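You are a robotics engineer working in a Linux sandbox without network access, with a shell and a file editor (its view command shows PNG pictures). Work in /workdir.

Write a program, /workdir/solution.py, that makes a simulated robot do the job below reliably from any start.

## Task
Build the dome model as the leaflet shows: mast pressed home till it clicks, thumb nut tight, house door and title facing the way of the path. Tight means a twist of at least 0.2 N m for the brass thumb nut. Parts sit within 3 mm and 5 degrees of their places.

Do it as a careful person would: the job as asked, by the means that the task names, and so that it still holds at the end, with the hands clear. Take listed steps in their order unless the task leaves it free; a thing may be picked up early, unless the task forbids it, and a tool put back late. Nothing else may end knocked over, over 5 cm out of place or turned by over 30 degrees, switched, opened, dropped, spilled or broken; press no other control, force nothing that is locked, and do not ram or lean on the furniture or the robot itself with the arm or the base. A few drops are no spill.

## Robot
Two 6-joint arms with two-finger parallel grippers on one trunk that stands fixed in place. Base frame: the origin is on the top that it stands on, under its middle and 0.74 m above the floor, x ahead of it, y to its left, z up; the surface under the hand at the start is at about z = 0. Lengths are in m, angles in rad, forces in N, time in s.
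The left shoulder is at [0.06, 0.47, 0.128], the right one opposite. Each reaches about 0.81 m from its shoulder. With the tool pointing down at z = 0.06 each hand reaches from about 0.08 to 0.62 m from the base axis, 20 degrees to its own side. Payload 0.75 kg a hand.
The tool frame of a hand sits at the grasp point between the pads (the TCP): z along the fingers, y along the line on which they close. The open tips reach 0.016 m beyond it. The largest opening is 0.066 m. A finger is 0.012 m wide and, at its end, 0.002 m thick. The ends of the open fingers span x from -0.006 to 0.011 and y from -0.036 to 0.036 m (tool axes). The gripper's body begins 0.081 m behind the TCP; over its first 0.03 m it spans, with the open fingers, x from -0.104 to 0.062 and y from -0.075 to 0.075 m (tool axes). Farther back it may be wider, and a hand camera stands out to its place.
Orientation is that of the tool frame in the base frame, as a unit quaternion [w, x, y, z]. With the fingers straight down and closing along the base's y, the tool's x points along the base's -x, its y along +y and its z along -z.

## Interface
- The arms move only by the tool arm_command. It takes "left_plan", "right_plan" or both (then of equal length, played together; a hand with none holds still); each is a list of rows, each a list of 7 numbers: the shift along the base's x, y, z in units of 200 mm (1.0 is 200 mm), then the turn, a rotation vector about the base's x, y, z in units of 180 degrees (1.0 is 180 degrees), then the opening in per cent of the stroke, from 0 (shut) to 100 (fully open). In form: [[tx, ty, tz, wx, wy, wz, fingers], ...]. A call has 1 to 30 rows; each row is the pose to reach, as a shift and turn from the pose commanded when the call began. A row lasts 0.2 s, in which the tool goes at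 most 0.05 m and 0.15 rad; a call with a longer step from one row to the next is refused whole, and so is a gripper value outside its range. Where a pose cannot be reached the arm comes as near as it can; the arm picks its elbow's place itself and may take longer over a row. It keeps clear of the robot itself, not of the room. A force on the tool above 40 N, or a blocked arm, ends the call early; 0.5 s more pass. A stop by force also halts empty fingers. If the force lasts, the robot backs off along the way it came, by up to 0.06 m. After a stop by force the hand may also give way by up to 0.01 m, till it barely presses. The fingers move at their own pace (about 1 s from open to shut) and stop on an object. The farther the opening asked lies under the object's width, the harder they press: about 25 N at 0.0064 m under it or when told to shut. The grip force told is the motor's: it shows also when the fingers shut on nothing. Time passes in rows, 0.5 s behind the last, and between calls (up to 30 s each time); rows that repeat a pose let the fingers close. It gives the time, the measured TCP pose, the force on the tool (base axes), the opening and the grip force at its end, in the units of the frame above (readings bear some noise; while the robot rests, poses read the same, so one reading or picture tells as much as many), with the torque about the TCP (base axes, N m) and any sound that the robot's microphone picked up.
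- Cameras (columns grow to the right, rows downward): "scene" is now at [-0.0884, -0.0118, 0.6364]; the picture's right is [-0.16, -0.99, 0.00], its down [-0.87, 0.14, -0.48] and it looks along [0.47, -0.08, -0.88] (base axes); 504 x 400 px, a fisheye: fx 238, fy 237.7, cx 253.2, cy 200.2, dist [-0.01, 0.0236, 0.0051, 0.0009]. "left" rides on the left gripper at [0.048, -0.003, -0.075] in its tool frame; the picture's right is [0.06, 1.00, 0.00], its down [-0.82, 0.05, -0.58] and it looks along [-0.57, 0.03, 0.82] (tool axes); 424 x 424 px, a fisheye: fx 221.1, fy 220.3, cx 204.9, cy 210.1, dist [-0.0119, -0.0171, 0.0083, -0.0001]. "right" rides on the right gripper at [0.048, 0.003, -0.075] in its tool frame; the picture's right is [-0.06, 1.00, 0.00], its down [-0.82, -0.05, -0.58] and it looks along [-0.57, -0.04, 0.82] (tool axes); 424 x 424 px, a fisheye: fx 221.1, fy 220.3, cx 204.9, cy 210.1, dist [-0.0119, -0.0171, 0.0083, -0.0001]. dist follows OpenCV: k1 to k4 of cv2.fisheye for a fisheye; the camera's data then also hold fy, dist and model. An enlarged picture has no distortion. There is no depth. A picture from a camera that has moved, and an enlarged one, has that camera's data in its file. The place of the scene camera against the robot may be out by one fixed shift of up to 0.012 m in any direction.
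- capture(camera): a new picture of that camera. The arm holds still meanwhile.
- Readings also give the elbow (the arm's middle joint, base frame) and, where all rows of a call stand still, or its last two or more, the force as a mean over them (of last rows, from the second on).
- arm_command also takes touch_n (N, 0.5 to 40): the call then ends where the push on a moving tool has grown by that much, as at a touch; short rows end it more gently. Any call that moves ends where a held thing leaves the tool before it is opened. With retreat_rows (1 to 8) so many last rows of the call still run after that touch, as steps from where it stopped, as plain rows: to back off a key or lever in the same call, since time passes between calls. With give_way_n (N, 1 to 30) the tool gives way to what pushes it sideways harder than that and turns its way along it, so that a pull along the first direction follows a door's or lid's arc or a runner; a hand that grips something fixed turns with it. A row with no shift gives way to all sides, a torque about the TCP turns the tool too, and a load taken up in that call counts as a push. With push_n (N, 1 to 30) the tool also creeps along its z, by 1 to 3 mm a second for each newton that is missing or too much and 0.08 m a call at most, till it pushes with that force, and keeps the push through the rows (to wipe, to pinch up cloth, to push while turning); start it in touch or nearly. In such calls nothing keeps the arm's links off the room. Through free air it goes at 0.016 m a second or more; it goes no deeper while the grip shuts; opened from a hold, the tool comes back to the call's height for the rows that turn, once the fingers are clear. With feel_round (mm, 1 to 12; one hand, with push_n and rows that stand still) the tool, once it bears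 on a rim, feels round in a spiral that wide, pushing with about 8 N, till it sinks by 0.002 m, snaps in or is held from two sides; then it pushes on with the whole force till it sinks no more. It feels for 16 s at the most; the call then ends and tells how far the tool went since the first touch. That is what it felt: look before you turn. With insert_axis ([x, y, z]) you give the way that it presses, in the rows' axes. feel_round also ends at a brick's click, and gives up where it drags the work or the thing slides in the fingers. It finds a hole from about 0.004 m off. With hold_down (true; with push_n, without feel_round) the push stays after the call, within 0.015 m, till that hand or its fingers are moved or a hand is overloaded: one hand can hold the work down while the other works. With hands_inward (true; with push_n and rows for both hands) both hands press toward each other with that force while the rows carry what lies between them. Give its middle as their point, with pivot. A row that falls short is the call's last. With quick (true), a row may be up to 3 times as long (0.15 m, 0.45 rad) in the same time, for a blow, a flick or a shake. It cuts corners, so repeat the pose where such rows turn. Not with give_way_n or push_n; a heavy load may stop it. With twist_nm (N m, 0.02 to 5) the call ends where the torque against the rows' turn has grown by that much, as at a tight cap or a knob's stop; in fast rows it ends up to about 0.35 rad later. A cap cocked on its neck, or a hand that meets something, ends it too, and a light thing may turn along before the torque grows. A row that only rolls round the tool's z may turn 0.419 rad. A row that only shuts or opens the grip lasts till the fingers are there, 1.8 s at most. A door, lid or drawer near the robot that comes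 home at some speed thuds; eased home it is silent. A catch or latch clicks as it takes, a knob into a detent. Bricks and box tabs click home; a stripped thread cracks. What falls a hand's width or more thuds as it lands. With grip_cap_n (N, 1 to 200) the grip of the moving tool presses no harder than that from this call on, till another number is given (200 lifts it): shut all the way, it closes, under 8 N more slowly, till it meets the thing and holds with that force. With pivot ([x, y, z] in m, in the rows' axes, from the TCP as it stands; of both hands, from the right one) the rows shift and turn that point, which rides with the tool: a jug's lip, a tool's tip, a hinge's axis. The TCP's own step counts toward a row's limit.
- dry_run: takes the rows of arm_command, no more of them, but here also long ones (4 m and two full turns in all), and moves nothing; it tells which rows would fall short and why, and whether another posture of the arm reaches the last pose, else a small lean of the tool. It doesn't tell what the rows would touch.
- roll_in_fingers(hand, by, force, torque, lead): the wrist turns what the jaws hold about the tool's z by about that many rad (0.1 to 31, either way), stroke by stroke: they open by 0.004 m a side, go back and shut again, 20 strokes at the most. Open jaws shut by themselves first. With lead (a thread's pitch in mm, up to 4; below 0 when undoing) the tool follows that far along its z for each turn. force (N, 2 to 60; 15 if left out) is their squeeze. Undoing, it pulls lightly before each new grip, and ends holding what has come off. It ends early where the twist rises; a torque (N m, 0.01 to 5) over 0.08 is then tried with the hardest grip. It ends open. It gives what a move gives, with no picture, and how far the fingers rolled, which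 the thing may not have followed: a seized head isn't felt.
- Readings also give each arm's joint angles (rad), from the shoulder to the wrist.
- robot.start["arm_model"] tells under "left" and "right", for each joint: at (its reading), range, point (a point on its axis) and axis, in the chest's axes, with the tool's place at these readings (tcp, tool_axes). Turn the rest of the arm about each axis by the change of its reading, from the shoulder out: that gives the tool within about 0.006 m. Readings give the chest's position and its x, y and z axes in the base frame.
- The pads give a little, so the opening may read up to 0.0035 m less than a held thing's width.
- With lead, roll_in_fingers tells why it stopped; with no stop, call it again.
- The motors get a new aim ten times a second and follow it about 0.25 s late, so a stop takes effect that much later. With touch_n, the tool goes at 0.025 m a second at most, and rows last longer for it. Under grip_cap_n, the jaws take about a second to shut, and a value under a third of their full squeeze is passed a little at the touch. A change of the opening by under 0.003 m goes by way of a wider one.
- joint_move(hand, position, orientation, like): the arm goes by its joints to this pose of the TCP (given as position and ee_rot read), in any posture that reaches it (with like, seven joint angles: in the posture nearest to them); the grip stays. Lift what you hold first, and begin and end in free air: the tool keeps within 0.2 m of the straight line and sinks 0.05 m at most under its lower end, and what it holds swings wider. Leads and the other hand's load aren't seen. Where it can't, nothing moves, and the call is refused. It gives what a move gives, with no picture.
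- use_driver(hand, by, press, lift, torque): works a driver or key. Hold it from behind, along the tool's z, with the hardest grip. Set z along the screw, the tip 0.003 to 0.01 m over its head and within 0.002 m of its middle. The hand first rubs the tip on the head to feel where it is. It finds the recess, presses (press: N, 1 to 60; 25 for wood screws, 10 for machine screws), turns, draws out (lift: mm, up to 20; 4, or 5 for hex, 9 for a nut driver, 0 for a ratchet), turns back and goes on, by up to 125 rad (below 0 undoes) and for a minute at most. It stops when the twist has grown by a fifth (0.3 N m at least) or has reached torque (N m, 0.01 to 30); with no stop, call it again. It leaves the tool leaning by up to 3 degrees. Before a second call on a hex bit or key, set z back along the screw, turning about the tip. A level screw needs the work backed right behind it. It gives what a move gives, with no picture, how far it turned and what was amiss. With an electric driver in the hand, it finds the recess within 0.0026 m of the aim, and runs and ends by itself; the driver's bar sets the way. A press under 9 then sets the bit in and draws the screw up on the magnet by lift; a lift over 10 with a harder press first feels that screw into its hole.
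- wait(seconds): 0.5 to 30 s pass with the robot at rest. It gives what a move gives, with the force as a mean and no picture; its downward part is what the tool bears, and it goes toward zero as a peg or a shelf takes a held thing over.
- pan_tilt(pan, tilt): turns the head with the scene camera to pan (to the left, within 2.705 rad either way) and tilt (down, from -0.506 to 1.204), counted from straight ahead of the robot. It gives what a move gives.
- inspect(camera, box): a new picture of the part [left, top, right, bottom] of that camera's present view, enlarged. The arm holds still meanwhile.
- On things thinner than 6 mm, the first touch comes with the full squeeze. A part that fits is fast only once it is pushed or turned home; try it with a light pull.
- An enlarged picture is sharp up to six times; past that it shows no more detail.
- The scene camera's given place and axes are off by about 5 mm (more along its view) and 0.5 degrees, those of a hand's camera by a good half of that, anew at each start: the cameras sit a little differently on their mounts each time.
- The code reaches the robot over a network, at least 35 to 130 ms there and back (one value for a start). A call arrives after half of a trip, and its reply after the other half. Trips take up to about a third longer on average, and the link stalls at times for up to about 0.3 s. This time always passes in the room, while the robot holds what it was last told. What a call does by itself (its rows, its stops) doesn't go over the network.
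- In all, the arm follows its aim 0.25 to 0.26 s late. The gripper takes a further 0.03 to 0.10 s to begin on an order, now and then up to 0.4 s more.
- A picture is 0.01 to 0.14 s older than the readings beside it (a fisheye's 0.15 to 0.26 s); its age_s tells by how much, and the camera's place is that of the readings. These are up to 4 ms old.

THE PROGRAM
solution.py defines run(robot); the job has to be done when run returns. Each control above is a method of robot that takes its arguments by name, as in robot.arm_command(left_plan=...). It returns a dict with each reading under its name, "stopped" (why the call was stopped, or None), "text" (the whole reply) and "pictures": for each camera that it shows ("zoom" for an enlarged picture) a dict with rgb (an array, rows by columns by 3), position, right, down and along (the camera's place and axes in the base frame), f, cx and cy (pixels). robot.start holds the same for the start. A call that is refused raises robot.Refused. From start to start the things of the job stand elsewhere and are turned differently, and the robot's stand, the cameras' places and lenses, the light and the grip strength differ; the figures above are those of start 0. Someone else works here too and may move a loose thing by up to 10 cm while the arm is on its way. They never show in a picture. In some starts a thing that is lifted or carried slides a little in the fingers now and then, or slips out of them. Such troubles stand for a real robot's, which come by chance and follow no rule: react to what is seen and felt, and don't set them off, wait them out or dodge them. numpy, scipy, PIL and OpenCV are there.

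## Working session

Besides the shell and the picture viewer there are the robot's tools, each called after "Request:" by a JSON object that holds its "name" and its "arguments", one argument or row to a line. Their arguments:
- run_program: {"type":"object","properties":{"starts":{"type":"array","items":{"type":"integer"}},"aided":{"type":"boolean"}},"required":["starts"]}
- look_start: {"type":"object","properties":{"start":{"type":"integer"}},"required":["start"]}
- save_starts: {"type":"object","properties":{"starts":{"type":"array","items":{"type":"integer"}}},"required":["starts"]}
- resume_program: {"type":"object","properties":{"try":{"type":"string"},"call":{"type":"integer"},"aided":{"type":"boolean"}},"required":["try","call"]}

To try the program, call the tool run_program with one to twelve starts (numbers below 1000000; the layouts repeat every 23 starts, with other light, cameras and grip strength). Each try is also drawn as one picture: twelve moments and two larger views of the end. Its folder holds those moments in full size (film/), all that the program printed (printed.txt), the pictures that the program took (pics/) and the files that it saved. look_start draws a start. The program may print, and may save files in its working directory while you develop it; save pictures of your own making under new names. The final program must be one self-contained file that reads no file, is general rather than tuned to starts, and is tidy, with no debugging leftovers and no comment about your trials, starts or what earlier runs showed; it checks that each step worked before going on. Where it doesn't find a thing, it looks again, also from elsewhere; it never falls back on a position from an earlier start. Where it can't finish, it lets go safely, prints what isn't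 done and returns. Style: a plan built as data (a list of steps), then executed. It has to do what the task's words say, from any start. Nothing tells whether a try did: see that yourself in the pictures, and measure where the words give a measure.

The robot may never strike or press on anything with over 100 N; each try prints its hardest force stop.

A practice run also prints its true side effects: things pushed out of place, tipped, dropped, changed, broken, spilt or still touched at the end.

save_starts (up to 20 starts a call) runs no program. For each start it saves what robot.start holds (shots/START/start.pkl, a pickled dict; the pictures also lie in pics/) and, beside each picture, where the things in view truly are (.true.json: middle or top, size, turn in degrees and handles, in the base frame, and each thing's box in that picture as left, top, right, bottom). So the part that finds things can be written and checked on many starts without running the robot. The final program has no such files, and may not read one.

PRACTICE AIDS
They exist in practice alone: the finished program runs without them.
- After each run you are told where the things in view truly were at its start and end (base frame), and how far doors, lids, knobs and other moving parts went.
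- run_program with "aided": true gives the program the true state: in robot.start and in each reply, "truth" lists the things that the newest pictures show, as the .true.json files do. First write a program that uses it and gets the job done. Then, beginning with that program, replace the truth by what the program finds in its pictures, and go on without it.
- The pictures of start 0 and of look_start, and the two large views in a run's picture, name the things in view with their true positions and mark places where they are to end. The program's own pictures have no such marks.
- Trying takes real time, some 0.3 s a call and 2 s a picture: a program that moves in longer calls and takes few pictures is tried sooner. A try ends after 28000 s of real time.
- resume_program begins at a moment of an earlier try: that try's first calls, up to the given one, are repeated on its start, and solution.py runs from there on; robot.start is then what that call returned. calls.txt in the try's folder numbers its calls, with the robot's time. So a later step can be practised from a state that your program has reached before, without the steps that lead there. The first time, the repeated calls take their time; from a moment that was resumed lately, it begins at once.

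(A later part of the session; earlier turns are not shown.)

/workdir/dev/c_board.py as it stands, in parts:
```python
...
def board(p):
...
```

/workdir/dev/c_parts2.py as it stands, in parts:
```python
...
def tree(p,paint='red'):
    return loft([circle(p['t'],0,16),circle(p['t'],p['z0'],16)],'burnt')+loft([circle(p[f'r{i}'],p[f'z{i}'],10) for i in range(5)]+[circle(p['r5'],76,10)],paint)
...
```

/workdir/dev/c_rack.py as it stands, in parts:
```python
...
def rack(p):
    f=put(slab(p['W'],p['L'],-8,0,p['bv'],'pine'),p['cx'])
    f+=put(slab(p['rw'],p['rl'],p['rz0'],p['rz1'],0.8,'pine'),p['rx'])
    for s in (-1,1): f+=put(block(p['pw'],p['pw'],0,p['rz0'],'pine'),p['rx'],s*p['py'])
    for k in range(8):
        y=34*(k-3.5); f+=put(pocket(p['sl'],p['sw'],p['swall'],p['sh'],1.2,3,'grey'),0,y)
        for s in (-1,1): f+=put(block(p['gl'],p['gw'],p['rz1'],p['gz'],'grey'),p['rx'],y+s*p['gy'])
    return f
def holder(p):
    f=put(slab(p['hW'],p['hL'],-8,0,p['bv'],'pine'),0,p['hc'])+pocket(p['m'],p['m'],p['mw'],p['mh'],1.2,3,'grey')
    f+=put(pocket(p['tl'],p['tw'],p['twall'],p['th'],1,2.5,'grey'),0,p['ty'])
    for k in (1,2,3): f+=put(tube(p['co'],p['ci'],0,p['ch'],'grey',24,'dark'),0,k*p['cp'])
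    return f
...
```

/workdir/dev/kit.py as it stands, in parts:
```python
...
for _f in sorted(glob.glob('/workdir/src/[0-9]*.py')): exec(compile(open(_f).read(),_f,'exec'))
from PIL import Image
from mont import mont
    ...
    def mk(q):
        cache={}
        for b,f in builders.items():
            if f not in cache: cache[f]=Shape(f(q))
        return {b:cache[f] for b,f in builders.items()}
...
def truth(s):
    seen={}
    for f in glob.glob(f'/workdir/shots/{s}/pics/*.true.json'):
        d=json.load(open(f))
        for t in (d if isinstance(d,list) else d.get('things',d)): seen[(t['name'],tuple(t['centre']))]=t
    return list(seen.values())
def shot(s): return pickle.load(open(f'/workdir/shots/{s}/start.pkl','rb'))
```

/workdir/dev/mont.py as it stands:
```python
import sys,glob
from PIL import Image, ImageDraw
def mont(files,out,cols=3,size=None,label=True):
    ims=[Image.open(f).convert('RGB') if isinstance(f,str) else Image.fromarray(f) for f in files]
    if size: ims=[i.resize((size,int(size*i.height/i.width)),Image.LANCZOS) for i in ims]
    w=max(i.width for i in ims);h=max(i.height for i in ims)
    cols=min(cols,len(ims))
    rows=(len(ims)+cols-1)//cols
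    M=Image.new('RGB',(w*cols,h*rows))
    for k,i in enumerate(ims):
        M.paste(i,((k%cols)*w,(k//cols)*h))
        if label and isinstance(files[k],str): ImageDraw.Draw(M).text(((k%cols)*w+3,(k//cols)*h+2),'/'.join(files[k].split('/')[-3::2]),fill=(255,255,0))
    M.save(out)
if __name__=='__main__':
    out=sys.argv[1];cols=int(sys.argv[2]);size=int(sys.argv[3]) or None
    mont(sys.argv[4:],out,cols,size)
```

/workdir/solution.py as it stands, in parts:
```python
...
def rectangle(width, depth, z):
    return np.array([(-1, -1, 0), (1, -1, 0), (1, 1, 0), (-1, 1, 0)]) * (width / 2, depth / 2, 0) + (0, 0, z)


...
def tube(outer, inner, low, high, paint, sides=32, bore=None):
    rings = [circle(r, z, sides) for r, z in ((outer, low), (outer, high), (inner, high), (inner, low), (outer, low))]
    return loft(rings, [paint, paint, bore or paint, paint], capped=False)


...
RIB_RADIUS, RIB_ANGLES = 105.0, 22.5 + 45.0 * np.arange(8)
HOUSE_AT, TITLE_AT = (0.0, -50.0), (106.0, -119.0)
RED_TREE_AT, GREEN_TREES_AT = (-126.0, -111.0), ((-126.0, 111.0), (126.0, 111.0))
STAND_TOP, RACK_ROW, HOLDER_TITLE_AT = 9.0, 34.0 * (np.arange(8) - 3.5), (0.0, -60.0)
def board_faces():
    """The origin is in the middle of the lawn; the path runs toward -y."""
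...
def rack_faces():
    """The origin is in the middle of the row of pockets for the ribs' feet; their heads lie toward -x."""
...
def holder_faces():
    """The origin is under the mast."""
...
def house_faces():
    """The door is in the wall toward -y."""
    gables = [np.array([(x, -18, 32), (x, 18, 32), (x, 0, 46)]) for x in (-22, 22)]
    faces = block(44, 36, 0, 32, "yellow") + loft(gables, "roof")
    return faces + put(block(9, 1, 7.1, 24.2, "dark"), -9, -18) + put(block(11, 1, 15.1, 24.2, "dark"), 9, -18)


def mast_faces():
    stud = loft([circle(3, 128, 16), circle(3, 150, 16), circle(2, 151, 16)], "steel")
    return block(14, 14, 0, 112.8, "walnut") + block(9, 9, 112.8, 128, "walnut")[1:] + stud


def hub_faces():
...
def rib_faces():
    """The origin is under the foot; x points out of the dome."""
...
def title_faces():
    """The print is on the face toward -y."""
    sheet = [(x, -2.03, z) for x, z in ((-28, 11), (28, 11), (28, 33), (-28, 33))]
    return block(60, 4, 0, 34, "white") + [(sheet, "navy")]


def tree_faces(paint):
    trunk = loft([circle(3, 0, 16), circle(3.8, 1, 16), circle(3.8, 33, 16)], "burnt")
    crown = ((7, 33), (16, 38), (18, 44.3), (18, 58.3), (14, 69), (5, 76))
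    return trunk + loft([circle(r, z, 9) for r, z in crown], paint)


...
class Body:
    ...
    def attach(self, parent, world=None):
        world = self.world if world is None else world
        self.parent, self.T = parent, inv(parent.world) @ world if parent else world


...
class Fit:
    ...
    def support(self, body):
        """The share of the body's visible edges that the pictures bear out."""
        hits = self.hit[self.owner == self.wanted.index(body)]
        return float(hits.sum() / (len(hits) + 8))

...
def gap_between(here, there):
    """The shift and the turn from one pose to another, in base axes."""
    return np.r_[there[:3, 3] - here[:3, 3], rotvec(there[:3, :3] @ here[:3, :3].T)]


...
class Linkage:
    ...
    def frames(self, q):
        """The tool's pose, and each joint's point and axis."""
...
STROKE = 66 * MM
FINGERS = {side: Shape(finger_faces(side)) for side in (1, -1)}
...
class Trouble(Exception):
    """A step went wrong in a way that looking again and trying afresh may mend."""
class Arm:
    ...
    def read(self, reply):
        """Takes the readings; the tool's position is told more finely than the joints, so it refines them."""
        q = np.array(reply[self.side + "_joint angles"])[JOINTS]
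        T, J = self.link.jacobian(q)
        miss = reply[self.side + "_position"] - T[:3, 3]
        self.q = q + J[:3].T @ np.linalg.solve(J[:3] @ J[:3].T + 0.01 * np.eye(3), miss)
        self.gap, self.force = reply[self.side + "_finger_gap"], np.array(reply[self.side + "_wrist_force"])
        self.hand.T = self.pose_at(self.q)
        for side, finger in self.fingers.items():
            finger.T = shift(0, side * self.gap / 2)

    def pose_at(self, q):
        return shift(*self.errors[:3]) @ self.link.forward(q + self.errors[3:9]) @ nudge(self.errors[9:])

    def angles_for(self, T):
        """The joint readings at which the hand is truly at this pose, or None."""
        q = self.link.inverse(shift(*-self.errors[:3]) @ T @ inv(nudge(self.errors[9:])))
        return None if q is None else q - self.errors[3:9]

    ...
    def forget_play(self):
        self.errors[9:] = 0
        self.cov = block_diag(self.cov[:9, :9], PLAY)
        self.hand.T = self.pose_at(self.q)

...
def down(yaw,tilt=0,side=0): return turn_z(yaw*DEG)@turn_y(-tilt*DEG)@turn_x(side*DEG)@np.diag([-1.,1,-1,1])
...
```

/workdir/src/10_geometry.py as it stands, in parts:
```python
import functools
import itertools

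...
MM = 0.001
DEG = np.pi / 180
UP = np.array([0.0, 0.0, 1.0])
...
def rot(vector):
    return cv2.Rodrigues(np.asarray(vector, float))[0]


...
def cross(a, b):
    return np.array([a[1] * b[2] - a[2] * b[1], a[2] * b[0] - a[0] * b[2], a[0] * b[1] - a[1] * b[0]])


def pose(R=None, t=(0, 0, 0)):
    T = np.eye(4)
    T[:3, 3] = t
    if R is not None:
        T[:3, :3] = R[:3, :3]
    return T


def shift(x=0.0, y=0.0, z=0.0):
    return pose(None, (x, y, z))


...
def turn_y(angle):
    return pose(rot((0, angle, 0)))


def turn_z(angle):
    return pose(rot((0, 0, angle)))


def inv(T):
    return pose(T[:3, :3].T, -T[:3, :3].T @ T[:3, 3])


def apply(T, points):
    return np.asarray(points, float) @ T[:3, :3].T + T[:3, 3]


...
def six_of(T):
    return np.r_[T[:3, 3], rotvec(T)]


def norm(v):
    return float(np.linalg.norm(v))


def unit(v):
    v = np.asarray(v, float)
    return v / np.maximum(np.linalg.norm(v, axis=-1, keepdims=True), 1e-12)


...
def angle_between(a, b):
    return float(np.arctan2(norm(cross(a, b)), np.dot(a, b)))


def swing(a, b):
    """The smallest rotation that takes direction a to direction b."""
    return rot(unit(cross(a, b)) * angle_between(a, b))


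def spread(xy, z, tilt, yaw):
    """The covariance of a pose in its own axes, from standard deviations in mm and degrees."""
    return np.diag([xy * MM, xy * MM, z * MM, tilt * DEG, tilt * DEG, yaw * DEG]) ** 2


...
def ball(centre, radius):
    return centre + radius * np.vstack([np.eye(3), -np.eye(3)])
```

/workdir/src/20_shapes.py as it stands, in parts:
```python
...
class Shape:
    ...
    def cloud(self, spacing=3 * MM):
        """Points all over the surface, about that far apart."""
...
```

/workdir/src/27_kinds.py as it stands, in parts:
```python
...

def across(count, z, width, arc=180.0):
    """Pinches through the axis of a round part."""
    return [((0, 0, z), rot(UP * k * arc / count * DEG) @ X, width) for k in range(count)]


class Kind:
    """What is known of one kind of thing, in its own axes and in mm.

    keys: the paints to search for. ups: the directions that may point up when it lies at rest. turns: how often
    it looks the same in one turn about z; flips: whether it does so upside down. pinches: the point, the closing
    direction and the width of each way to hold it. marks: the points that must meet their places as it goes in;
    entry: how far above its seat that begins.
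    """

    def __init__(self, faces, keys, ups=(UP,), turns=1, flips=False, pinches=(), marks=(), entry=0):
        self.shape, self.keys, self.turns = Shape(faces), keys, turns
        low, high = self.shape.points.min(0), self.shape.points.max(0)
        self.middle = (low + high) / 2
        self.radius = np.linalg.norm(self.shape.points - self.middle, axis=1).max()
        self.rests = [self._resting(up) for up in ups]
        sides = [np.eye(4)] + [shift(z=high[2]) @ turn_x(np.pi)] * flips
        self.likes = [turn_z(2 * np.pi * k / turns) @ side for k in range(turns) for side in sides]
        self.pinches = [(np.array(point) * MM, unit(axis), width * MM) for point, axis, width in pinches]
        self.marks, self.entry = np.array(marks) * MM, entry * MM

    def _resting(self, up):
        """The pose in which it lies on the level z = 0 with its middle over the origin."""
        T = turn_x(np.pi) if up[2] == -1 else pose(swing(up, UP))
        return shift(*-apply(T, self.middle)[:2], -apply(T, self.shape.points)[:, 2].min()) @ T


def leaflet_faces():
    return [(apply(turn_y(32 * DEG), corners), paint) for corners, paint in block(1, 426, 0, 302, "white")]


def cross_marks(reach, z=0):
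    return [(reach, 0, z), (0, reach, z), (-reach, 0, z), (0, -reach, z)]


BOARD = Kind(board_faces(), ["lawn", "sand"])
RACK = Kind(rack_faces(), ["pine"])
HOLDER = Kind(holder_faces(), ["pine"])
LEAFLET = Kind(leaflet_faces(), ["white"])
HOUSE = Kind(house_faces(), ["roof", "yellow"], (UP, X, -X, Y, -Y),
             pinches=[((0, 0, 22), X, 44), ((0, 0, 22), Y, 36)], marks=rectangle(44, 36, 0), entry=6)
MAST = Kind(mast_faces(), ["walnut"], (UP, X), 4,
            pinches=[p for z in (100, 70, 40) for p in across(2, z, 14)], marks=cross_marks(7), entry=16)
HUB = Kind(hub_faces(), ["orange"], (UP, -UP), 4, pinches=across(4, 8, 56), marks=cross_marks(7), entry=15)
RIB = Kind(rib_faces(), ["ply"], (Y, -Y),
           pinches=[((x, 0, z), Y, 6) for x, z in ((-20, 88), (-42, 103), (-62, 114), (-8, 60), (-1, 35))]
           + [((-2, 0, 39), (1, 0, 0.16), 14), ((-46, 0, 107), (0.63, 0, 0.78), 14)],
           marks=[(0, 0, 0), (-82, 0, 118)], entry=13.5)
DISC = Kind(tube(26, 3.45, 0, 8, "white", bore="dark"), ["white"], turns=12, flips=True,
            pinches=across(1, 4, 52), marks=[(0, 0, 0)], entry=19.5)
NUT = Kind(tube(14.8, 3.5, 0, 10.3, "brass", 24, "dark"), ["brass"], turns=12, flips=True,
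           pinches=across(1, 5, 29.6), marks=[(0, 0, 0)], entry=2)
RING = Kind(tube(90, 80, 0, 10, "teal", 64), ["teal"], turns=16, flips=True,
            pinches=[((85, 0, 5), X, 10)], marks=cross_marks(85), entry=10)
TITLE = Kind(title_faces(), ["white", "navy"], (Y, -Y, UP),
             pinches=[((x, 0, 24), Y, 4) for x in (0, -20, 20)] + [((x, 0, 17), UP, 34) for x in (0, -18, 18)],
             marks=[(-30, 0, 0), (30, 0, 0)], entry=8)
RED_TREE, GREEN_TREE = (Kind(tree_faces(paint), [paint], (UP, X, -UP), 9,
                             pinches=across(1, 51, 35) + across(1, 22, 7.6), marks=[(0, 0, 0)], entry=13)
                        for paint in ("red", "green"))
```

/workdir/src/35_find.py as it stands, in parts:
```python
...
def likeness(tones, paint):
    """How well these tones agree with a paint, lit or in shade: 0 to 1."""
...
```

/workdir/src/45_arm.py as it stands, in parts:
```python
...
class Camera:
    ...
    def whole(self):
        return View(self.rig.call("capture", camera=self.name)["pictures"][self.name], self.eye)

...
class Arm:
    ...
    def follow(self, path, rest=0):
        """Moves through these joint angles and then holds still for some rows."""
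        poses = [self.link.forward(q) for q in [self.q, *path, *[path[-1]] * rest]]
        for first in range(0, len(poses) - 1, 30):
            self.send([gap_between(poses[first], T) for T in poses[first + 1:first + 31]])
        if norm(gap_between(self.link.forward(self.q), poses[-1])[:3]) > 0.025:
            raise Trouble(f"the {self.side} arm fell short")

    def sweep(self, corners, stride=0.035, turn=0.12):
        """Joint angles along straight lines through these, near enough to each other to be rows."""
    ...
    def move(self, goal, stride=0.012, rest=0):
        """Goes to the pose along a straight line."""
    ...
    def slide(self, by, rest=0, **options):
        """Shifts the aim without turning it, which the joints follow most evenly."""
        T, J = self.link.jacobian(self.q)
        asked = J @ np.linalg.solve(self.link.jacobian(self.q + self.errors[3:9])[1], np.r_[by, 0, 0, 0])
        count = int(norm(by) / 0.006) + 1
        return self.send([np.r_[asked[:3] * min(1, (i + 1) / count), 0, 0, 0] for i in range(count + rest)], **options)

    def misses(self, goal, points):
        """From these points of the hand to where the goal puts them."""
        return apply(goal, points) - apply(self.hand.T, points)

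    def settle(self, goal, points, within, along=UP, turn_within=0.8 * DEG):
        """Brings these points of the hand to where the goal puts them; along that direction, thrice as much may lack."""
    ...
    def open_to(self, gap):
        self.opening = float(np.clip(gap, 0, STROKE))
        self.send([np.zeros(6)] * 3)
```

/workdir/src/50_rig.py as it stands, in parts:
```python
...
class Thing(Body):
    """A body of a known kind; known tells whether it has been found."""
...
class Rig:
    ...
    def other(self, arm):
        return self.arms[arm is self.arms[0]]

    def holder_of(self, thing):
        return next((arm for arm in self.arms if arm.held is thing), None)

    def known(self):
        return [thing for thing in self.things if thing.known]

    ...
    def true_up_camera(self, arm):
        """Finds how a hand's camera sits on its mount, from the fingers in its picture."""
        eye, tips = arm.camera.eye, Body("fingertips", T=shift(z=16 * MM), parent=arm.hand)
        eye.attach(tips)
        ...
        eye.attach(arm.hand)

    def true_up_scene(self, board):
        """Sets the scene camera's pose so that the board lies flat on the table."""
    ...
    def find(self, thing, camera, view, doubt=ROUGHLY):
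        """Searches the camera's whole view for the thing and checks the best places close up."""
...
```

```bash
cd /workdir; python - <<'E'
s=open('src/27_kinds.py').read()
s=s[:s.index('BOARD = Kind')]
s=s.replace('''def across(count, z, width, arc=180.0):
    """Pinches through the axis of a round part."""
    return [((0, 0, z), rot(UP * k * arc / count * DEG) @ X, width) for k in range(count)]
''','''def across(count, z, width, bite):
    """Pinches through the axis of a part, evenly spread round it."""
    return [((0, 0, z), rot(UP * k * np.pi / count) @ X, width, bite) for k in range(count)]
''')
s=s.replace('''    it looks the same in one turn about z; flips: whether it does so upside down. pinches: the point, the closing
    direction and the width of each way to hold it. marks: the points that must meet their places as it goes in;
    entry: how far above its seat that begins.
''','''    it looks the same in one turn about z; flips: whether it does so upside down. pinches: the ways to hold it,
    best first, each a point, the closing direction, the width and how far the fingertips reach past the point.
    marks: the points that must meet their places as it goes in; entry: how far above its seat that begins.
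''')
s=s.replace('''[(np.array(point) * MM, unit(axis), width * MM) for point, axis, width in pinches]''','''[(np.array(point) * MM, unit(axis), width * MM, bite * MM) for point, axis, width, bite in pinches]''')
s+='''BOARD = Kind(board_faces(), ["lawn", "sand"])
RACK = Kind(rack_faces(), ["pine", "ply"])
HOLDER = Kind(holder_faces(), ["pine"])
LEAFLET = Kind(leaflet_faces(), ["white"])
HOUSE = Kind(house_faces(), ["roof", "yellow"], (UP, X, -X, Y, -Y),
             pinches=[((0, 0, 22), X, 44, 7), ((0, 0, 22), Y, 36, 7)], marks=rectangle(44, 36, 0), entry=6)
MAST = Kind(mast_faces(), ["walnut"], (UP, X), 4,
            pinches=[p for z in (95, 65, 35) for p in across(1, z, 14, 4.5)], marks=[(0, 0, 0)], entry=16)
HUB = Kind(hub_faces(), ["orange"], (UP, -UP), 4, pinches=across(4, 8, 56, 3)[:2], marks=[(0, 0, 0)], entry=15)
RIB = Kind(rib_faces(), ["ply"], (Y, -Y),
           pinches=[((x, 0, z), Y, 6, 4) for x, z in ((-22, 89), (-42, 103), (-9, 60), (-62, 115), (-1, 35))]
           + [((-2, 0, 39), (1, 0, 0.16), 14, 1.5), ((-46, 0, 106.5), (0.63, 0, 0.78), 14, 1.5)],
           marks=[(0, 0, 0), (-82, 0, 118)], entry=13.5)
DISC = Kind(tube(26, 3.45, 0, 8, "white", bore="dark"), ["white"], turns=12, flips=True,
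            pinches=across(1, 4, 52, 2), marks=[(0, 0, 0)], entry=19.5)
NUT = Kind(tube(14.8, 3.5, 0, 10.3, "brass", 24, "dark"), ["brass"], turns=12, flips=True,
           pinches=across(1, 5, 29.6, 2.5), marks=[(0, 0, 0)], entry=2)
RING = Kind(tube(90, 80, 0, 10, "teal", 64), ["teal"], turns=16, flips=True,
            pinches=[((85, 0, 5), X, 10, 3)], marks=cross_marks(85), entry=10)
TITLE = Kind(title_faces(), ["white", "navy"], (Y, -Y, UP),
             pinches=[((x, 0, 24), Y, 4, 5) for x in (0, -19, 19)] + [((x, 0, 17), UP, 34, 0.8) for x in (0, -18, 18)],
             marks=[(-30, 0, 0), (30, 0, 0)], entry=8)
RED_TREE, GREEN_TREE = (Kind(tree_faces(paint), [paint], (UP, X, -UP), 9,
                             pinches=across(1, 51, 35, 6) + across(1, 22, 7.6, 5), marks=[(0, 0, 0)], entry=13)
                        for paint in ("red", "green"))
'''
open('src/27_kinds.py','w').write(s)
s=open('src/10_geometry.py').read()
s=s.replace('import functools\n','import collections\nimport functools\n')
open('src/10_geometry.py','w').write(s)
E
cat > src/60_plan.py <<'E'


# ---------------------------------------------------------------- choosing grasps and ways

Grasp = collections.namedtuple("Grasp", "T width cost")
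Choice = collections.namedtuple("Choice", "cost arm grasp T")

TIP_CLOUD = FINGERS[1].cloud(4 * MM)[FINGERS[1].cloud(4 * MM)[:, 2] > -35 * MM]
KNUCKLE_CLOUD = FINGERS[1].cloud(9 * MM)[FINGERS[1].cloud(9 * MM)[:, 2] <= -35 * MM]
JOINT_RANGE = np.array([(-2.6, 2.6), (-1.7, 1.12), (0.42, 2.95), (-2.2, 2.2), (0.3, 2.1), (-2.9, 2.9)])
JOINT_EASE = np.array([(-2.0, 2.0), (-1.5, 0.95), (0.75, 2.7), (-1.2, 1.2), (0.6, 1.95), (-2.6, 2.6)])
STAND_OFF, TOUCHING, ROOMY = 60 * MM, 1.5 * MM, 25 * MM


def spare_for(width):
    """The opening with which the fingers come to a thing of this width."""
    return min(STROKE, 1.15 * width + 14 * MM)


def hand_clouds(gap):
    """Points on the fingertips and on the rest of a hand, in the tool's axes."""
    tips, knuckles = (np.vstack([(points + (0, gap / 2, 0)) * (1, side, 1) for side in (1, -1)])
                      for points in (TIP_CLOUD, KNUCKLE_CLOUD))
    return tips, np.vstack([knuckles, PALM.cloud(14 * MM)])


def limb_cloud(arm, q):
    """Points on the forearm and the upper half of the upper arm."""
    joints = arm.link.frames(q + arm.errors[3:9])[1] + arm.errors[:3]
    ends = ((joints[1] + joints[2]) / 2, joints[2]), (joints[2], joints[4])
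    return np.vstack([np.linspace(a, b, 12) + side for a, b in ends for side in ball(0, 0.035)])


def strain(arm, T):
    """How awkward the pose is for the arm; infinite where it is out of reach."""
    q = arm.angles_for(T)
    if q is None or (q < JOINT_RANGE[:, 0]).any() or (q > JOINT_RANGE[:, 1]).any():
        return np.inf
    if norm((apply(T, arm.link.wrist) - arm.link.shoulder)[:2]) < 0.11:
        return np.inf
    return float(((q - np.clip(q, *JOINT_EASE.T)) ** 2 / np.abs(JOINT_RANGE - JOINT_EASE).min(1) ** 2).sum() + 0.02 * q[5] ** 2)


@functools.cache
def grasps_of(kind):
    """The tool's poses on a part, but for those that its likenesses add."""
    grasps, room = [], Room([kind.shape.cloud(2 * MM)], floor=False)
    for rank, (point, axis, width, bite) in enumerate(kind.pinches):
        straight = unit(cross(axis, cross(axis, UP if abs(axis[2]) < 0.5 else Y)))
        for angle in (0, 180, *(side * a for a in (10, 20, 30, 45, 60, 75, 90, 110, 135, 160) for side in (1, -1))):
            z = rot(axis * angle * DEG) @ straight
            for y in (axis, -axis):
                T = pose(np.c_[cross(y, z), y, z], point) @ shift(-PAD[0], 0, bite - 16 * MM)
                if all(room.round_hand(T @ shift(z=-back), spare_for(width)) > 3 * MM for back in (0, 0.015, 0.03)):
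                    blind = kind is RIB and T[0, 0] < 0 and z[2] < -0.5
                    grasps.append(Grasp(T, width, 0.25 * rank + 0.4 * blind))
    return grasps


class Room:
    """Things to keep clear of, as points on their surfaces."""

    def __init__(self, clouds, floor=True):
        self.tree, self.floor = cKDTree(np.vstack(clouds), balanced_tree=False, compact_nodes=False), floor

    def round(self, points, most=ROOMY):
        """How near these points come to anything, up to most."""
        nearest = min(most, self.tree.query(points, distance_upper_bound=most)[0].min())
        return min(nearest, points[:, 2].min() + TOUCHING) if self.floor else nearest

    def round_hand(self, T, gap, most=10 * MM):
        tips, bulk = hand_clouds(gap)
        return min(self.round(apply(T, tips), most), self.round(apply(T, bulk), most + 8 * MM) - 8 * MM)

    def round_arm(self, arm, q, gap, most=10 * MM):
        limbs = self.round(limb_cloud(arm, q), most + 15 * MM) - 15 * MM
        return min(limbs, self.round_hand(arm.pose_at(q), gap, most))


def room_of(rig, without=None, arms=()):
    """The known things, the low clutter in line with the leaflet, the robot's stand and these arms."""
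    clouds = [apply(thing.world, thing.shape.cloud()) for thing in rig.known() if thing is not without]
    clouds.append(rig.stand.shape.cloud(8 * MM))
    for leaflet in (thing for thing in rig.known() if thing.kind is LEAFLET):
        clouds.append(apply(leaflet.world, np.mgrid[0.06:0.2:0.01, -0.55:0.55:0.01, 0.04:0.041].reshape(3, -1).T))
    if not all(thing.known for thing in rig.things if thing.kind in STANDS):
        clouds.append(np.mgrid[0.1:0.7:0.01, -0.6:0.6:0.01, 0.15:0.151].reshape(3, -1).T)
    for arm in arms:
        clouds += [apply(arm.hand.T, np.vstack(hand_clouds(arm.gap))), limb_cloud(arm, arm.q)]
    return Room(clouds)


def way_to(rig, arm, goal):
    """Joint angles through which the arm and its load get to the goal with room to spare."""
    room, end, rng = room_of(rig, arm.held, [rig.other(arm)]), arm.angles_for(goal), np.random.default_rng(0)
    if end is None:
        raise Trouble(f"the {arm.side} arm cannot reach")
    load = apply(arm.held.T, arm.held.shape.cloud(5 * MM)) if arm.held else None
    gap = arm.gap if arm.held else max(arm.gap, arm.opening)

    def room_at(q):
        hand = room.round_arm(arm, q, gap, ROOMY)
        return hand if load is None else min(hand, room.round(apply(arm.pose_at(q), load)))

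    ends = [(arm.pose_at(q)[:3, 3], 0.75 * room_at(q) - MM) for q in (arm.q, end)]

    def is_clear(q):
        at = arm.pose_at(q)[:3, 3]
        return room_at(q) >= min(0.95 * ROOMY, *(least + 0.2 * norm(at - place) for place, least in ends))

    back = np.array([0, -1, 0, 0, 1, 0])
    for attempt in range(400):
        if attempt < 36:
            lifts = 0.1 * np.array(sorted(itertools.product(range(6), repeat=2), key=sum)[attempt])
            vias = [q + lift * back for q, lift in zip((arm.q, end), lifts) if lift]
        else:
            vias = [q + rng.uniform(0, 0.6) * back + rng.normal(size=6) * attempt / 800 for q in (arm.q, end)]
        corners = [arm.q, *(np.clip(q, *JOINT_RANGE.T) for q in vias), end]
        checks = arm.sweep(corners, 0.015, 0.08)
        if all(is_clear(checks[i]) for i in rng.permutation(len(checks))):
            return arm.sweep(corners)
    raise Trouble(f"no clear way for the {arm.side} arm")


class Route:
    """The ways in which the hands can take one part from where it is to its seat."""

    def __init__(self, rig, part, seat, shunned=()):
        self.rig, self.part, self.shunned, self.room = rig, part, shunned, room_of(rig, part)
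        self.seat, self.over_seat = seat, self.rise(seat)

    def rise(self, T):
        """How far the part has to go up from this pose to be free of everything."""
        points, heights = apply(T, self.part.shape.cloud(5 * MM)), np.arange(0.03, 0.16, 0.01)
        return next((z for z in heights if self.room.round(points + z * UP) > 0.7 * ROOMY), heights[-1])

    def access(self, arm, hand, width, rise):
        """The cost of bringing the open hand to this pose and of going straight up from it."""
        if hand[2, 2] > 0.1 or any(arm is other and norm(six_of(inv(T) @ hand) * (50, 50, 50, 1, 1, 1)) < 0.4 for other, T in self.shunned):
            return np.inf
        poses = [hand, hand @ shift(z=-STAND_OFF), shift(z=rise) @ hand]
        cost = 0.0
        for T in poses:
            cost = max(cost, strain(arm, T))
            if cost == np.inf:
                return cost
        poses += [hand @ shift(z=-0.02), hand @ shift(z=-0.04), shift(z=0.015) @ hand, shift(z=rise / 2) @ hand]
        least = self.room.round_arm(arm, arm.angles_for(hand), spare_for(width))
        for T in poses[1:]:
            if least < TOUCHING:
                return np.inf
            least = min(least, self.room.round_hand(T, spare_for(width)))
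        return cost + (angle_between(hand[:3, 2], -UP) / (55 * DEG)) ** 2 + 1.5 * (1 - least / (10 * MM)) ** 2

    def ways_onto(self, T, rise):
        """All grasps that can take or leave the part at this pose, best first; T of each is the grasp's likeness."""
        found = []
        for arm, grasp, like in itertools.product(self.rig.arms, grasps_of(self.part.kind), self.part.kind.likes):
            found.append(Choice(grasp.cost + self.access(arm, T @ like @ grasp.T, grasp.width, rise), arm, grasp, like))
        return sorted((way for way in found if way.cost < np.inf), key=lambda way: way.cost)

    @functools.cached_property
    def endings(self):
        """The best way of seating the part for each arm and grasp."""
        return {(way.arm, id(way.grasp)): way for way in self.ways_onto(self.seat, self.over_seat)[::-1]}

    def seating(self):
        """The cost and the likeness with which the part goes into its seat from the hand that holds it."""
        arm, grip = self.rig.holder_of(self.part), inv(self.part.T)
        costs = [self.access(arm, self.seat @ like @ grip, arm.grasp.width, self.over_seat) for like in self.part.kind.likes]
        return min(costs), self.part.kind.likes[int(np.argmin(costs))]

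    def first_grasp(self):
        """The arm and the grasp with which to pick the part up."""
        starts = self.ways_onto(self.part.world, self.rise(self.part.world))
        if not starts:
            raise Trouble(f"no hand can get at the {self.part.name}")
        direct = [(way.cost + self.endings[way.arm, id(way.grasp)].cost - way.grasp.cost, way)
                  for way in starts if (way.arm, id(way.grasp)) in self.endings]
        cost, way = min(direct, key=lambda pair: pair[0], default=(np.inf, starts[0]))
        trace("plan", self.part.name, len(starts), len(self.endings), "direct", round(cost, 2))
        starts = [way._replace(grasp=way.grasp._replace(T=way.T @ way.grasp.T)) for way in [way] + starts]
        passing = self.passing(starts[1:], self.last_grasps()) if cost > 4.5 else None
        way = passing[1] if passing and passing[0] + 1.5 < cost else starts[0]
        return way.arm, way.grasp

    def last_grasps(self):
        ways = sorted(self.endings.values(), key=lambda way: way.cost)
        return [way._replace(grasp=way.grasp._replace(T=like @ way.grasp.T)) for way in ways for like in self.part.kind.likes]

    def next_grasp(self):
        """The other hand's grasp, and the part's pose in the air, for handing over the held part."""
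        arm = self.rig.holder_of(self.part)
        now, ends = [Choice(0, arm, arm.grasp._replace(T=inv(self.part.T)), None)], self.last_grasps()
        passing = self.passing(now, ends)
        if not passing:
            kind, ends = self.part.kind, [way for way in ends if way.arm is arm][:40]
            between = [Choice(grasp.cost, self.rig.other(arm), grasp._replace(T=like @ grasp.T), None)
                       for grasp in grasps_of(kind) for like in kind.likes]
            onward = self.passing(ends, between, lambda way: self.meeting(now[0], way))
            passing = onward and self.passing(now, [onward[2]])
        if not passing:
            raise Trouble(f"the {self.part.name} cannot be handed over")
        return passing[2].grasp, passing[3]

    def passing(self, gives, takes, suits=lambda way: True):
        """The best handing over between these grasps: its cost, both choices and the part's pose in the air."""
        if not gives or not takes:
            return None
        gives = gives[:150]
        facing = np.array([way.grasp.T[:3, 2] for way in gives]) @ np.array([way.grasp.T[:3, 2] for way in takes]).T
        costs = np.add.outer([way.cost for way in gives], [way.cost for way in takes]) + 2 * np.maximum(facing + 0.3, 0) ** 2
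        costs[(facing > 0.4) | np.equal.outer([id(way.arm) for way in gives], [id(way.arm) for way in takes])] = np.inf
        best = None
        for index in np.argsort(costs, axis=None)[:4000]:
            give, take, cost = gives[index // len(takes)], takes[index % len(takes)], costs.flat[index]
            if cost == np.inf or best and cost > best[0] - 0.5:
                break
            meeting = self.meeting(give, take)
            if meeting and suits(take) and (not best or cost + meeting[0] < best[0]):
                best = cost + meeting[0], give, take, meeting[1]
        return best

    def meeting(self, give, take):
        """The cost and the part's pose with which both hands can hold it at once, or None."""
        between, least = inv(give.grasp.T) @ take.grasp.T, 10 * MM
        room = room_round_hand(round(spare_for(give.grasp.width), 3))
        for T in (between, between @ shift(z=-0.02), shift(z=0.02) @ between, between @ shift(z=-0.045), shift(z=0.045) @ between):
            least = min(least, room.round_hand(T, spare_for(take.grasp.width)), room.round(apply(T, PALM.cloud(14 * MM)), 0.04) - 0.03)
            if least < 4 * MM:
                return None
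        left, right = (way.grasp.T for way in sorted((give, take), key=lambda way: way.arm.side))
        apart, middle = unit(left[:3, 2] - right[:3, 2]), (left[:3, 3] + right[:3, 3]) / 2
        found = []
        for line in unit([(0, -1, 0), (0.5, -1, 0), (-0.5, -1, 0), (0, -1, 0.5), (0, -1, -0.5)]):
            for roll, place in itertools.product(np.arange(12) * 30 * DEG, ((0.3, 0, 0.28), (0.36, 0, 0.32))):
                T = pose(rot(line * roll) @ swing(apart + 1e-6, line), place) @ shift(*-middle)
                cost = 0.3 * (1 + line[1])
                for way, back in itertools.product((give, take), (0, STAND_OFF)):
                    cost += strain(way.arm, T @ way.grasp.T @ shift(z=-back)) / 2 if cost < np.inf else 0
                found.append((cost + 0.3 * sum((T @ way.grasp.T)[2, 2] + 1 for way in (give, take)) / 2, T))
        for cost, T in sorted(found, key=lambda pair: pair[0])[:8]:
            if cost < np.inf and self.room.round(apply(T, self.part.shape.points)) >= ROOMY and all(
                    self.room.round_arm(way.arm, way.arm.angles_for(T @ way.grasp.T), STROKE, ROOMY) >= ROOMY for way in (give, take)):
                return cost + (1 - least / (10 * MM)) ** 2, T
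        return None


@functools.cache
def room_round_hand(gap):
    return Room(hand_clouds(gap), floor=False)
E
cat > src/70_work.py <<'E'


# ---------------------------------------------------------------- the work

def mm(x=0.0, y=0.0, z=0.0):
    return shift(x * MM, y * MM, z * MM)


class Builder:
    """The skills that the steps of the plan are made of."""

    def __init__(self, robot):
        self.board, self.rack, self.holder = Thing("board", BOARD), Thing("rack", RACK), Thing("holder", HOLDER)
        things = [self.board, Thing("leaflet", LEAFLET), self.rack, self.holder,
                  Thing("mast", MAST, parent=self.holder), Thing("title", TITLE, mm(*HOLDER_TITLE_AT), self.holder),
                  *(Thing(f"rib {k + 1}", RIB, mm(0, y), self.rack) for k, y in enumerate(RACK_ROW)),
                  Thing("ring", RING), Thing("house", HOUSE), Thing("hub", HUB), Thing("disc", DISC), Thing("nut", NUT),
                  Thing("red tree", RED_TREE), Thing("green tree 1", GREEN_TREE), Thing("green tree 2", GREEN_TREE)]
        self.things, self.rig = {thing.name: thing for thing in things}, Rig(robot, things)

    # moving through free air

    def travel(self, arm, goal):
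        path = way_to(self.rig, arm, goal)
        arm.forget_play()
        arm.follow(path, rest=2)

    def park(self, arm):
        """Takes the hand to the side, from where its camera watches the board."""
        side = np.sign(arm.link.shoulder[1])
        goal = shift(0.33, side * 0.4, 0.28) @ turn_z(-side * 95 * DEG) @ turn_y(145 * DEG)
        if norm(gap_between(arm.hand.T, goal)[:3]) > 0.06:
            arm.opening = STROKE
            self.travel(arm, goal)

    # finding things

    def survey(self):
        rig = self.rig
        for arm in rig.arms:
            rig.true_up_camera(arm)
            self.park(arm)
        view = rig.camera.whole()
        if not rig.find(self.board, rig.camera, view, spread(15, 15, 1, 6)):
            raise Trouble("the board is not in view")
        rig.true_up_scene(self.board)
        for thing in rig.things[1:]:
            if thing.parent is None:
                rig.find(thing, rig.camera, view)
        stands = [thing for thing in rig.known() if thing.kind in STANDS]
        for arm in rig.arms:
            if rig.fit([arm.camera.whole()], stands, {}, [self.board], reaches=(44, 16, 6, 3), tries=40):
                raise Trouble(f"the {arm.side} camera does not find the board")

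    # picking up

    def take(self, part, arm, grasp):
        """Brings the open hand to the part, guided by the cameras, and shuts it."""
        def goal(back):
            return part.world @ grasp.T @ shift(z=-back)

        arm.opening = spare_for(grasp.width)
        self.travel(arm, goal(STAND_OFF))
        for back in (0.022, 0):
            focus = np.vstack([ball(apply(goal(0), PAD), 0.045), ball(part.middle, min(part.kind.radius, 0.05))])
            if self.rig.look(arm, [part], focus):
                raise Trouble(f"the {part.name} is not where it was")
            arm.move(goal(back), rest=2 * bool(back))
        arm.settle(goal(0), [PAD], 0.9 * MM, arm.hand.T[:3, 2], 2 * DEG)
        arm.open_to(0)
        trace("shut", part.name, arm.gap / MM, gap_between(goal(0), arm.hand.T) / U)
        if not -5 * MM < arm.gap - grasp.width < 2.5 * MM or arm.gap < MM:
            raise Trouble(f"the fingers have missed the {part.name}")
        now = inv(arm.hand.T) @ part.world @ grasp.T @ shift(*PAD)
        centred = pose(swing(now[:3, 1], Y) @ now[:3, :3], now[:3, 3] * (1, 0, 1))
        part.parent, part.T = arm.hand, centred @ inv(grasp.T @ shift(*PAD))
        arm.held, arm.grasp = part, grasp

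    def let_go(self, arm):
        arm.held = None
        arm.open_to(min(spare_for(arm.grasp.width), arm.gap + 14 * MM))
        arm.move(arm.hand.T @ shift(z=-STAND_OFF), rest=2)

    def pick_up(self, part, route):
        arm, grasp = route.first_grasp()
        trace("pick", arm.side, six_of(grasp.T) / U, (part.world @ grasp.T)[:3, 2])
        rise = route.rise(part.world)
        self.park(self.rig.other(arm))
        self.take(part, arm, grasp)
        arm.move(shift(z=rise) @ arm.hand.T, stride=0.008)

    def hand_over(self, part, route):
        giver, (grasp, T) = self.rig.holder_of(part), route.next_grasp()
        trace("hand over", six_of(grasp.T) / U, (T @ inv(part.T))[:3, 2], (T @ grasp.T)[:3, 2])
        self.travel(giver, T @ inv(part.T))
        self.take(part, self.rig.other(giver), grasp)
        self.let_go(giver)
        self.park(giver)

    # putting in

    def lower(self, arm, goal, marks, axis, entry):
        """Lowers the hand in small steps till it comes to rest on something; returns its height over the goal."""
        height, lead = -arm.misses(goal, marks).mean(0) @ axis, 0.0
        while lead < 4.5 * MM and height > -4 * MM:
            miss = arm.misses(goal, marks).mean(0)
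            step = 3 * MM
            arm.slide((miss - axis * (miss @ axis)) * 0.6 * (height > entry - 2 * MM) - step * axis)
            before, height = height, -arm.misses(goal, marks).mean(0) @ axis
            lead = max(0.0, lead + step - (before - height))
            trace("   lower", arm.misses(goal, marks).ravel() / MM, round(lead / MM, 1), self.rig.robot.last[arm.side + "_wrist_force"])
        return height

    def put_in(self, part, base, seat, route):
        arm, like, entry = self.rig.holder_of(part), route.seating()[1], part.kind.entry

        def goal(up):
            return base.world @ shift(z=up) @ seat @ like @ inv(part.T)

        def look():
            marks = apply(base.world @ seat, part.kind.marks)
            focus = np.vstack([ball(point, 0.03) for point in (*marks, part.middle)])
            if self.rig.look(arm, [part, base], focus):
                raise Trouble(f"the {part.name} or the {base.name} is not where it was")

        self.travel(arm, goal(route.over_seat))
        look()
        for attempt in range(3):
            arm.move(goal(entry + 9 * MM), rest=2)
            look()
            marks, axis = apply(inv(goal(0)) @ base.world @ seat, part.kind.marks), base.world[:3, 2]
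            arm.settle(goal(entry + 4 * MM), marks, 0.7 * MM, axis)
            height = self.lower(arm, goal(0), marks, axis, entry)
            trace("lowered", part.name, round(height / MM, 1))
            if height < 2 * MM:
                return arm
            arm.slide(axis * (entry - height + 22 * MM))
        raise Trouble(f"the {part.name} does not go in")

    def check(self, part, base, seat):
        arm = min(self.rig.arms, key=lambda arm: norm(arm.hand.at - part.at))
        missed = self.rig.look(arm, [part, base], ball(part.middle, part.kind.radius + 0.015))
        off = min((six_of(inv(seat @ like) @ part.T) for like in part.kind.likes), key=lambda six: norm(six[3:]))
        trace("check", part.name, missed, off / U)

    def bring(self, part, base, seat):
        route = Route(self.rig, part, base.world @ seat)
        self.pick_up(part, route)
        while route.seating()[0] > 6:
            self.hand_over(part, route)
        return self.put_in(part, base, seat, route)

    def place(self, part, base, seat):
        arm = self.bring(part, base, seat)
        part.attach(base)
        self.let_go(arm)
        self.check(part, base, seat)
E
cat > dev/debug.py <<'E'


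import pickle, time, traceback
U=np.array([MM]*3+[DEG]*3); np.set_printoptions(precision=1,suppress=True,linewidth=200,sign=' ')
class Tap:
    """logs calls; keeps last reading"""
    me=None
    def __init__(s,robot): s._r=robot; s.start=robot.start; s.Refused=robot.Refused; s.n=0; s.log=[]; s.last=robot.start; s.fits=[]; Tap.me=s; s.t0=time.time(); s.truth=[]
    def __getattr__(s,name):
        def f(**k):
            r=getattr(s._r,name)(**k); s.n+=1
            if 'left_position' in r: s.last=r
            for p in (r.get('pictures') or {}).values(): p['rgb']=np.ascontiguousarray(p['rgb']); PICN[p['rgb'].ctypes.data]=s.n
            odd=[l for l in r['text'].split('\n') if not l.startswith(('left_','right_','time:','chest','head pan','left joints','right joints'))] if 'left_position' in r else []
            if odd: trace('   >>',name,' | '.join(odd)[:400])
            s.log.append((s.n,name,k,{a:b for a,b in r.items() if a!='pictures'}))
            return r
        return f
    def save(s,x=None): pickle.dump((s.log,s.fits,x),open('log.pkl','wb')); pickle.dump(s.start,open('start.pkl','wb'))
PICN={}
def trace(*a):
    t=Tap.me
    print(f'[{t.n} {t.last["time"]:.0f}s]' if t else '',*a)
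def trace_fit(rig,fit,views,before,missed):
    ns=[PICN.get(v.rgb.ctypes.data,0) for v in views]
    trace('  fit',ns,'MISSED' if missed else '',' '.join(f'{b.name}:{fit.support(b):.2f}' for b in fit.wanted),'|',' '.join(f'{b.name}{np.round(six_of(inv(T)@b.T)/U,1)}'.replace('  ',' ') for T,b in zip(before,fit.free) if (getattr(b,"kind",None) not in (RACK,HOLDER))))
    if Tap.me: Tap.me.fits.append(dict(ns=ns,eyes=[v.eye.world for v in views],wanted=[b.name for b in fit.wanted],poses={b.name:b.world for b in rig.known()},hands=[(a.hand.T,a.gap,a.errors.copy(),a.q) for a in rig.arms],free={b.name:T for b,T in zip(fit.free,before)}))
def guarded(robot,f):
    t=Tap(robot); b=Builder(t)
    try: f(b)
    except Exception: traceback.print_exc(file=__import__('sys').stdout)
    trace('real',round(time.time()-t.t0),'cpu',round(time.process_time())); t.save({n:(x.world,x.known) for n,x in b.things.items()})
E
cat > dev/mk.sh <<'E'
#!/bin/bash
# usage: mk.sh file...   (src modules below 90 + debug + given dev files)
cd /workdir; cat src/[0-8]*.py dev/debug.py "$@" > solution.py; python -m py_compile solution.py && wc -l solution.py
E
python - <<'E'
s=open('/workdir/dev/kit.py').read()
s=s.replace("from PIL import Image","exec(open('/workdir/dev/debug.py').read())\nfrom PIL import Image",1)
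open('/workdir/dev/kit.py','w').write(s)
E
cat > dev/t6.py <<'E'
from kit import *
class Fake:
    def __init__(s,st): s.start=st
def world(s):
    b=Builder(Fake(shot(s))); T=truth(s); th=b.things
    def P(t,k): return shift(*t['centre'])@turn_z(t['yaw']*DEG)@turn_y(t['tilt']*DEG)@shift(*-k.middle)
    g=lambda n:[t for t in T if t['name']==n]
    t=g('site board')[0]; b.board.T=shift(*t['centre'])@turn_z(t['yaw']*DEG)
    ribs=g('plywood rib'); c=np.mean([t['centre'] for t in ribs],0); b.rack.T=shift(c[0],c[1],.009)@turn_z(ribs[0]['yaw']*DEG)@mm(41.5)
    t=g('title plate')[0]; b.holder.T=shift(*t['centre'][:2],.009)@turn_z(t['yaw']*DEG)@mm(0,60)
    th['leaflet'].T=shift(.53,0,0); th['ring'].T=shift(.42,-.3,0); th['nut'].T=shift(.25,-.33,0)
    for n,k in (('house','model house'),('hub','crown hub'),('disc','clamp disc'),('red tree','red model tree')): th[n].T=P(g(k)[0],th[n].kind)
    for i,t in enumerate((g('green model tree')*2)[:2]): th[f'green tree {i+1}'].T=P(t,GREEN_TREE)@mm(0,0,0)
    for x in th.values(): x.known=True
    return b
SEATS=[('house','board',mm(*HOUSE_AT)),('mast','board',mm()),('hub','mast',mm(z=112.8))]+[(f'rib {k+1}','board',turn_z(a*DEG)@mm(RIB_RADIUS)) for k,a in enumerate(RIB_ANGLES)]+[('disc','mast',mm(z=131.4)),('nut','mast',mm(z=141)),('ring','board',mm(z=100.4)),('title','board',mm(*TITLE_AT)),('red tree','board',mm(*RED_TREE_AT)),('green tree 1','board',mm(*GREEN_TREES_AT[0])),('green tree 2','board',mm(*GREEN_TREES_AT[1]))]
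if __name__=='__main__':
  trace=lambda *a:None
  import kit; kit.trace=trace
  for s in map(int,sys.argv[1:]):
    b=world(s); rig=b.rig; out=f'{s}:'
    for n,base,seat in SEATS:
        t0=time.time(); part=b.things[n]; base=b.things[base]
        try:
            r=Route(rig,part,base.world@seat); arm,g=r.first_grasp(); tl=lambda T:round(angle_between(T[:3,2],-UP)/DEG)
            out+=f' {n}:{arm.side[0]}{tl(part.world@g.T)}'
            for k in range(3):
                part.parent,part.T,arm.held,arm.grasp=arm.hand,inv(g.T),part,g
                c,like=r.seating()
                if c<=6: out+=f'/{tl(r.seat@like@g.T)}({c:.1f})'; break
                g,T=r.next_grasp(); arm.held=None; arm=rig.other(arm); out+=f'>{arm.side[0]}'
        except Trouble as e: out+=f' !!{n}:{e}'
        for a in rig.arms: a.held=None
        part.parent,part.T=base,seat; out+=f'[{time.time()-t0:.0f}]'*(time.time()-t0>5)
    print(out,flush=True)
E
cd dev; time python t6.py 0 1
```

```text
0: house:r0/0(0.0) mast:l10/10(0.0) hub:r0/0(0.0) rib 1:r30/30(0.3) rib 2:l20/20(0.3) rib 3:l20/20(0.2) rib 4:l20/20(0.3) rib 5:l0/0(0.5) rib 6:l10/10(0.0) rib 7:l10/10(0.0) rib 8:l0/0(0.0) disc:r0/0(0.3) nut:r0/0(0.6) ring:r0/0(0.0) title:l10>r>l/10(0.1) red tree:l0/0(0.0) green tree 1:l0 !!green tree 1:the green tree 1 cannot be handed over green tree 2:l20/20(0.3)
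1: house:r0/0(0.1) mast:l20/20(0.1) hub:r0/0(0.0) rib 1:r45/45(0.7) rib 2:r30/30(2.6) rib 3:r45/45(0.8) rib 4:r45/45(0.8) rib 5:l10 !!rib 5:the rib 5 cannot be handed over rib 6:l10/10(0.0) rib 7:l10/10(0.0) rib 8:l20/20(0.2) disc:r0/0(0.3) nut:r0/0(0.5) ring:r0/0(0.0) title:l10/10(0.9) red tree:l10/10(0.0) green tree 1:l0 !!green tree 1:the green tree 1 cannot be handed over green tree 2:l0 !!green tree 2:the green tree 2 cannot be handed over
real	0m53.451s
user	0m53.295s
sys	0m0.188s
```

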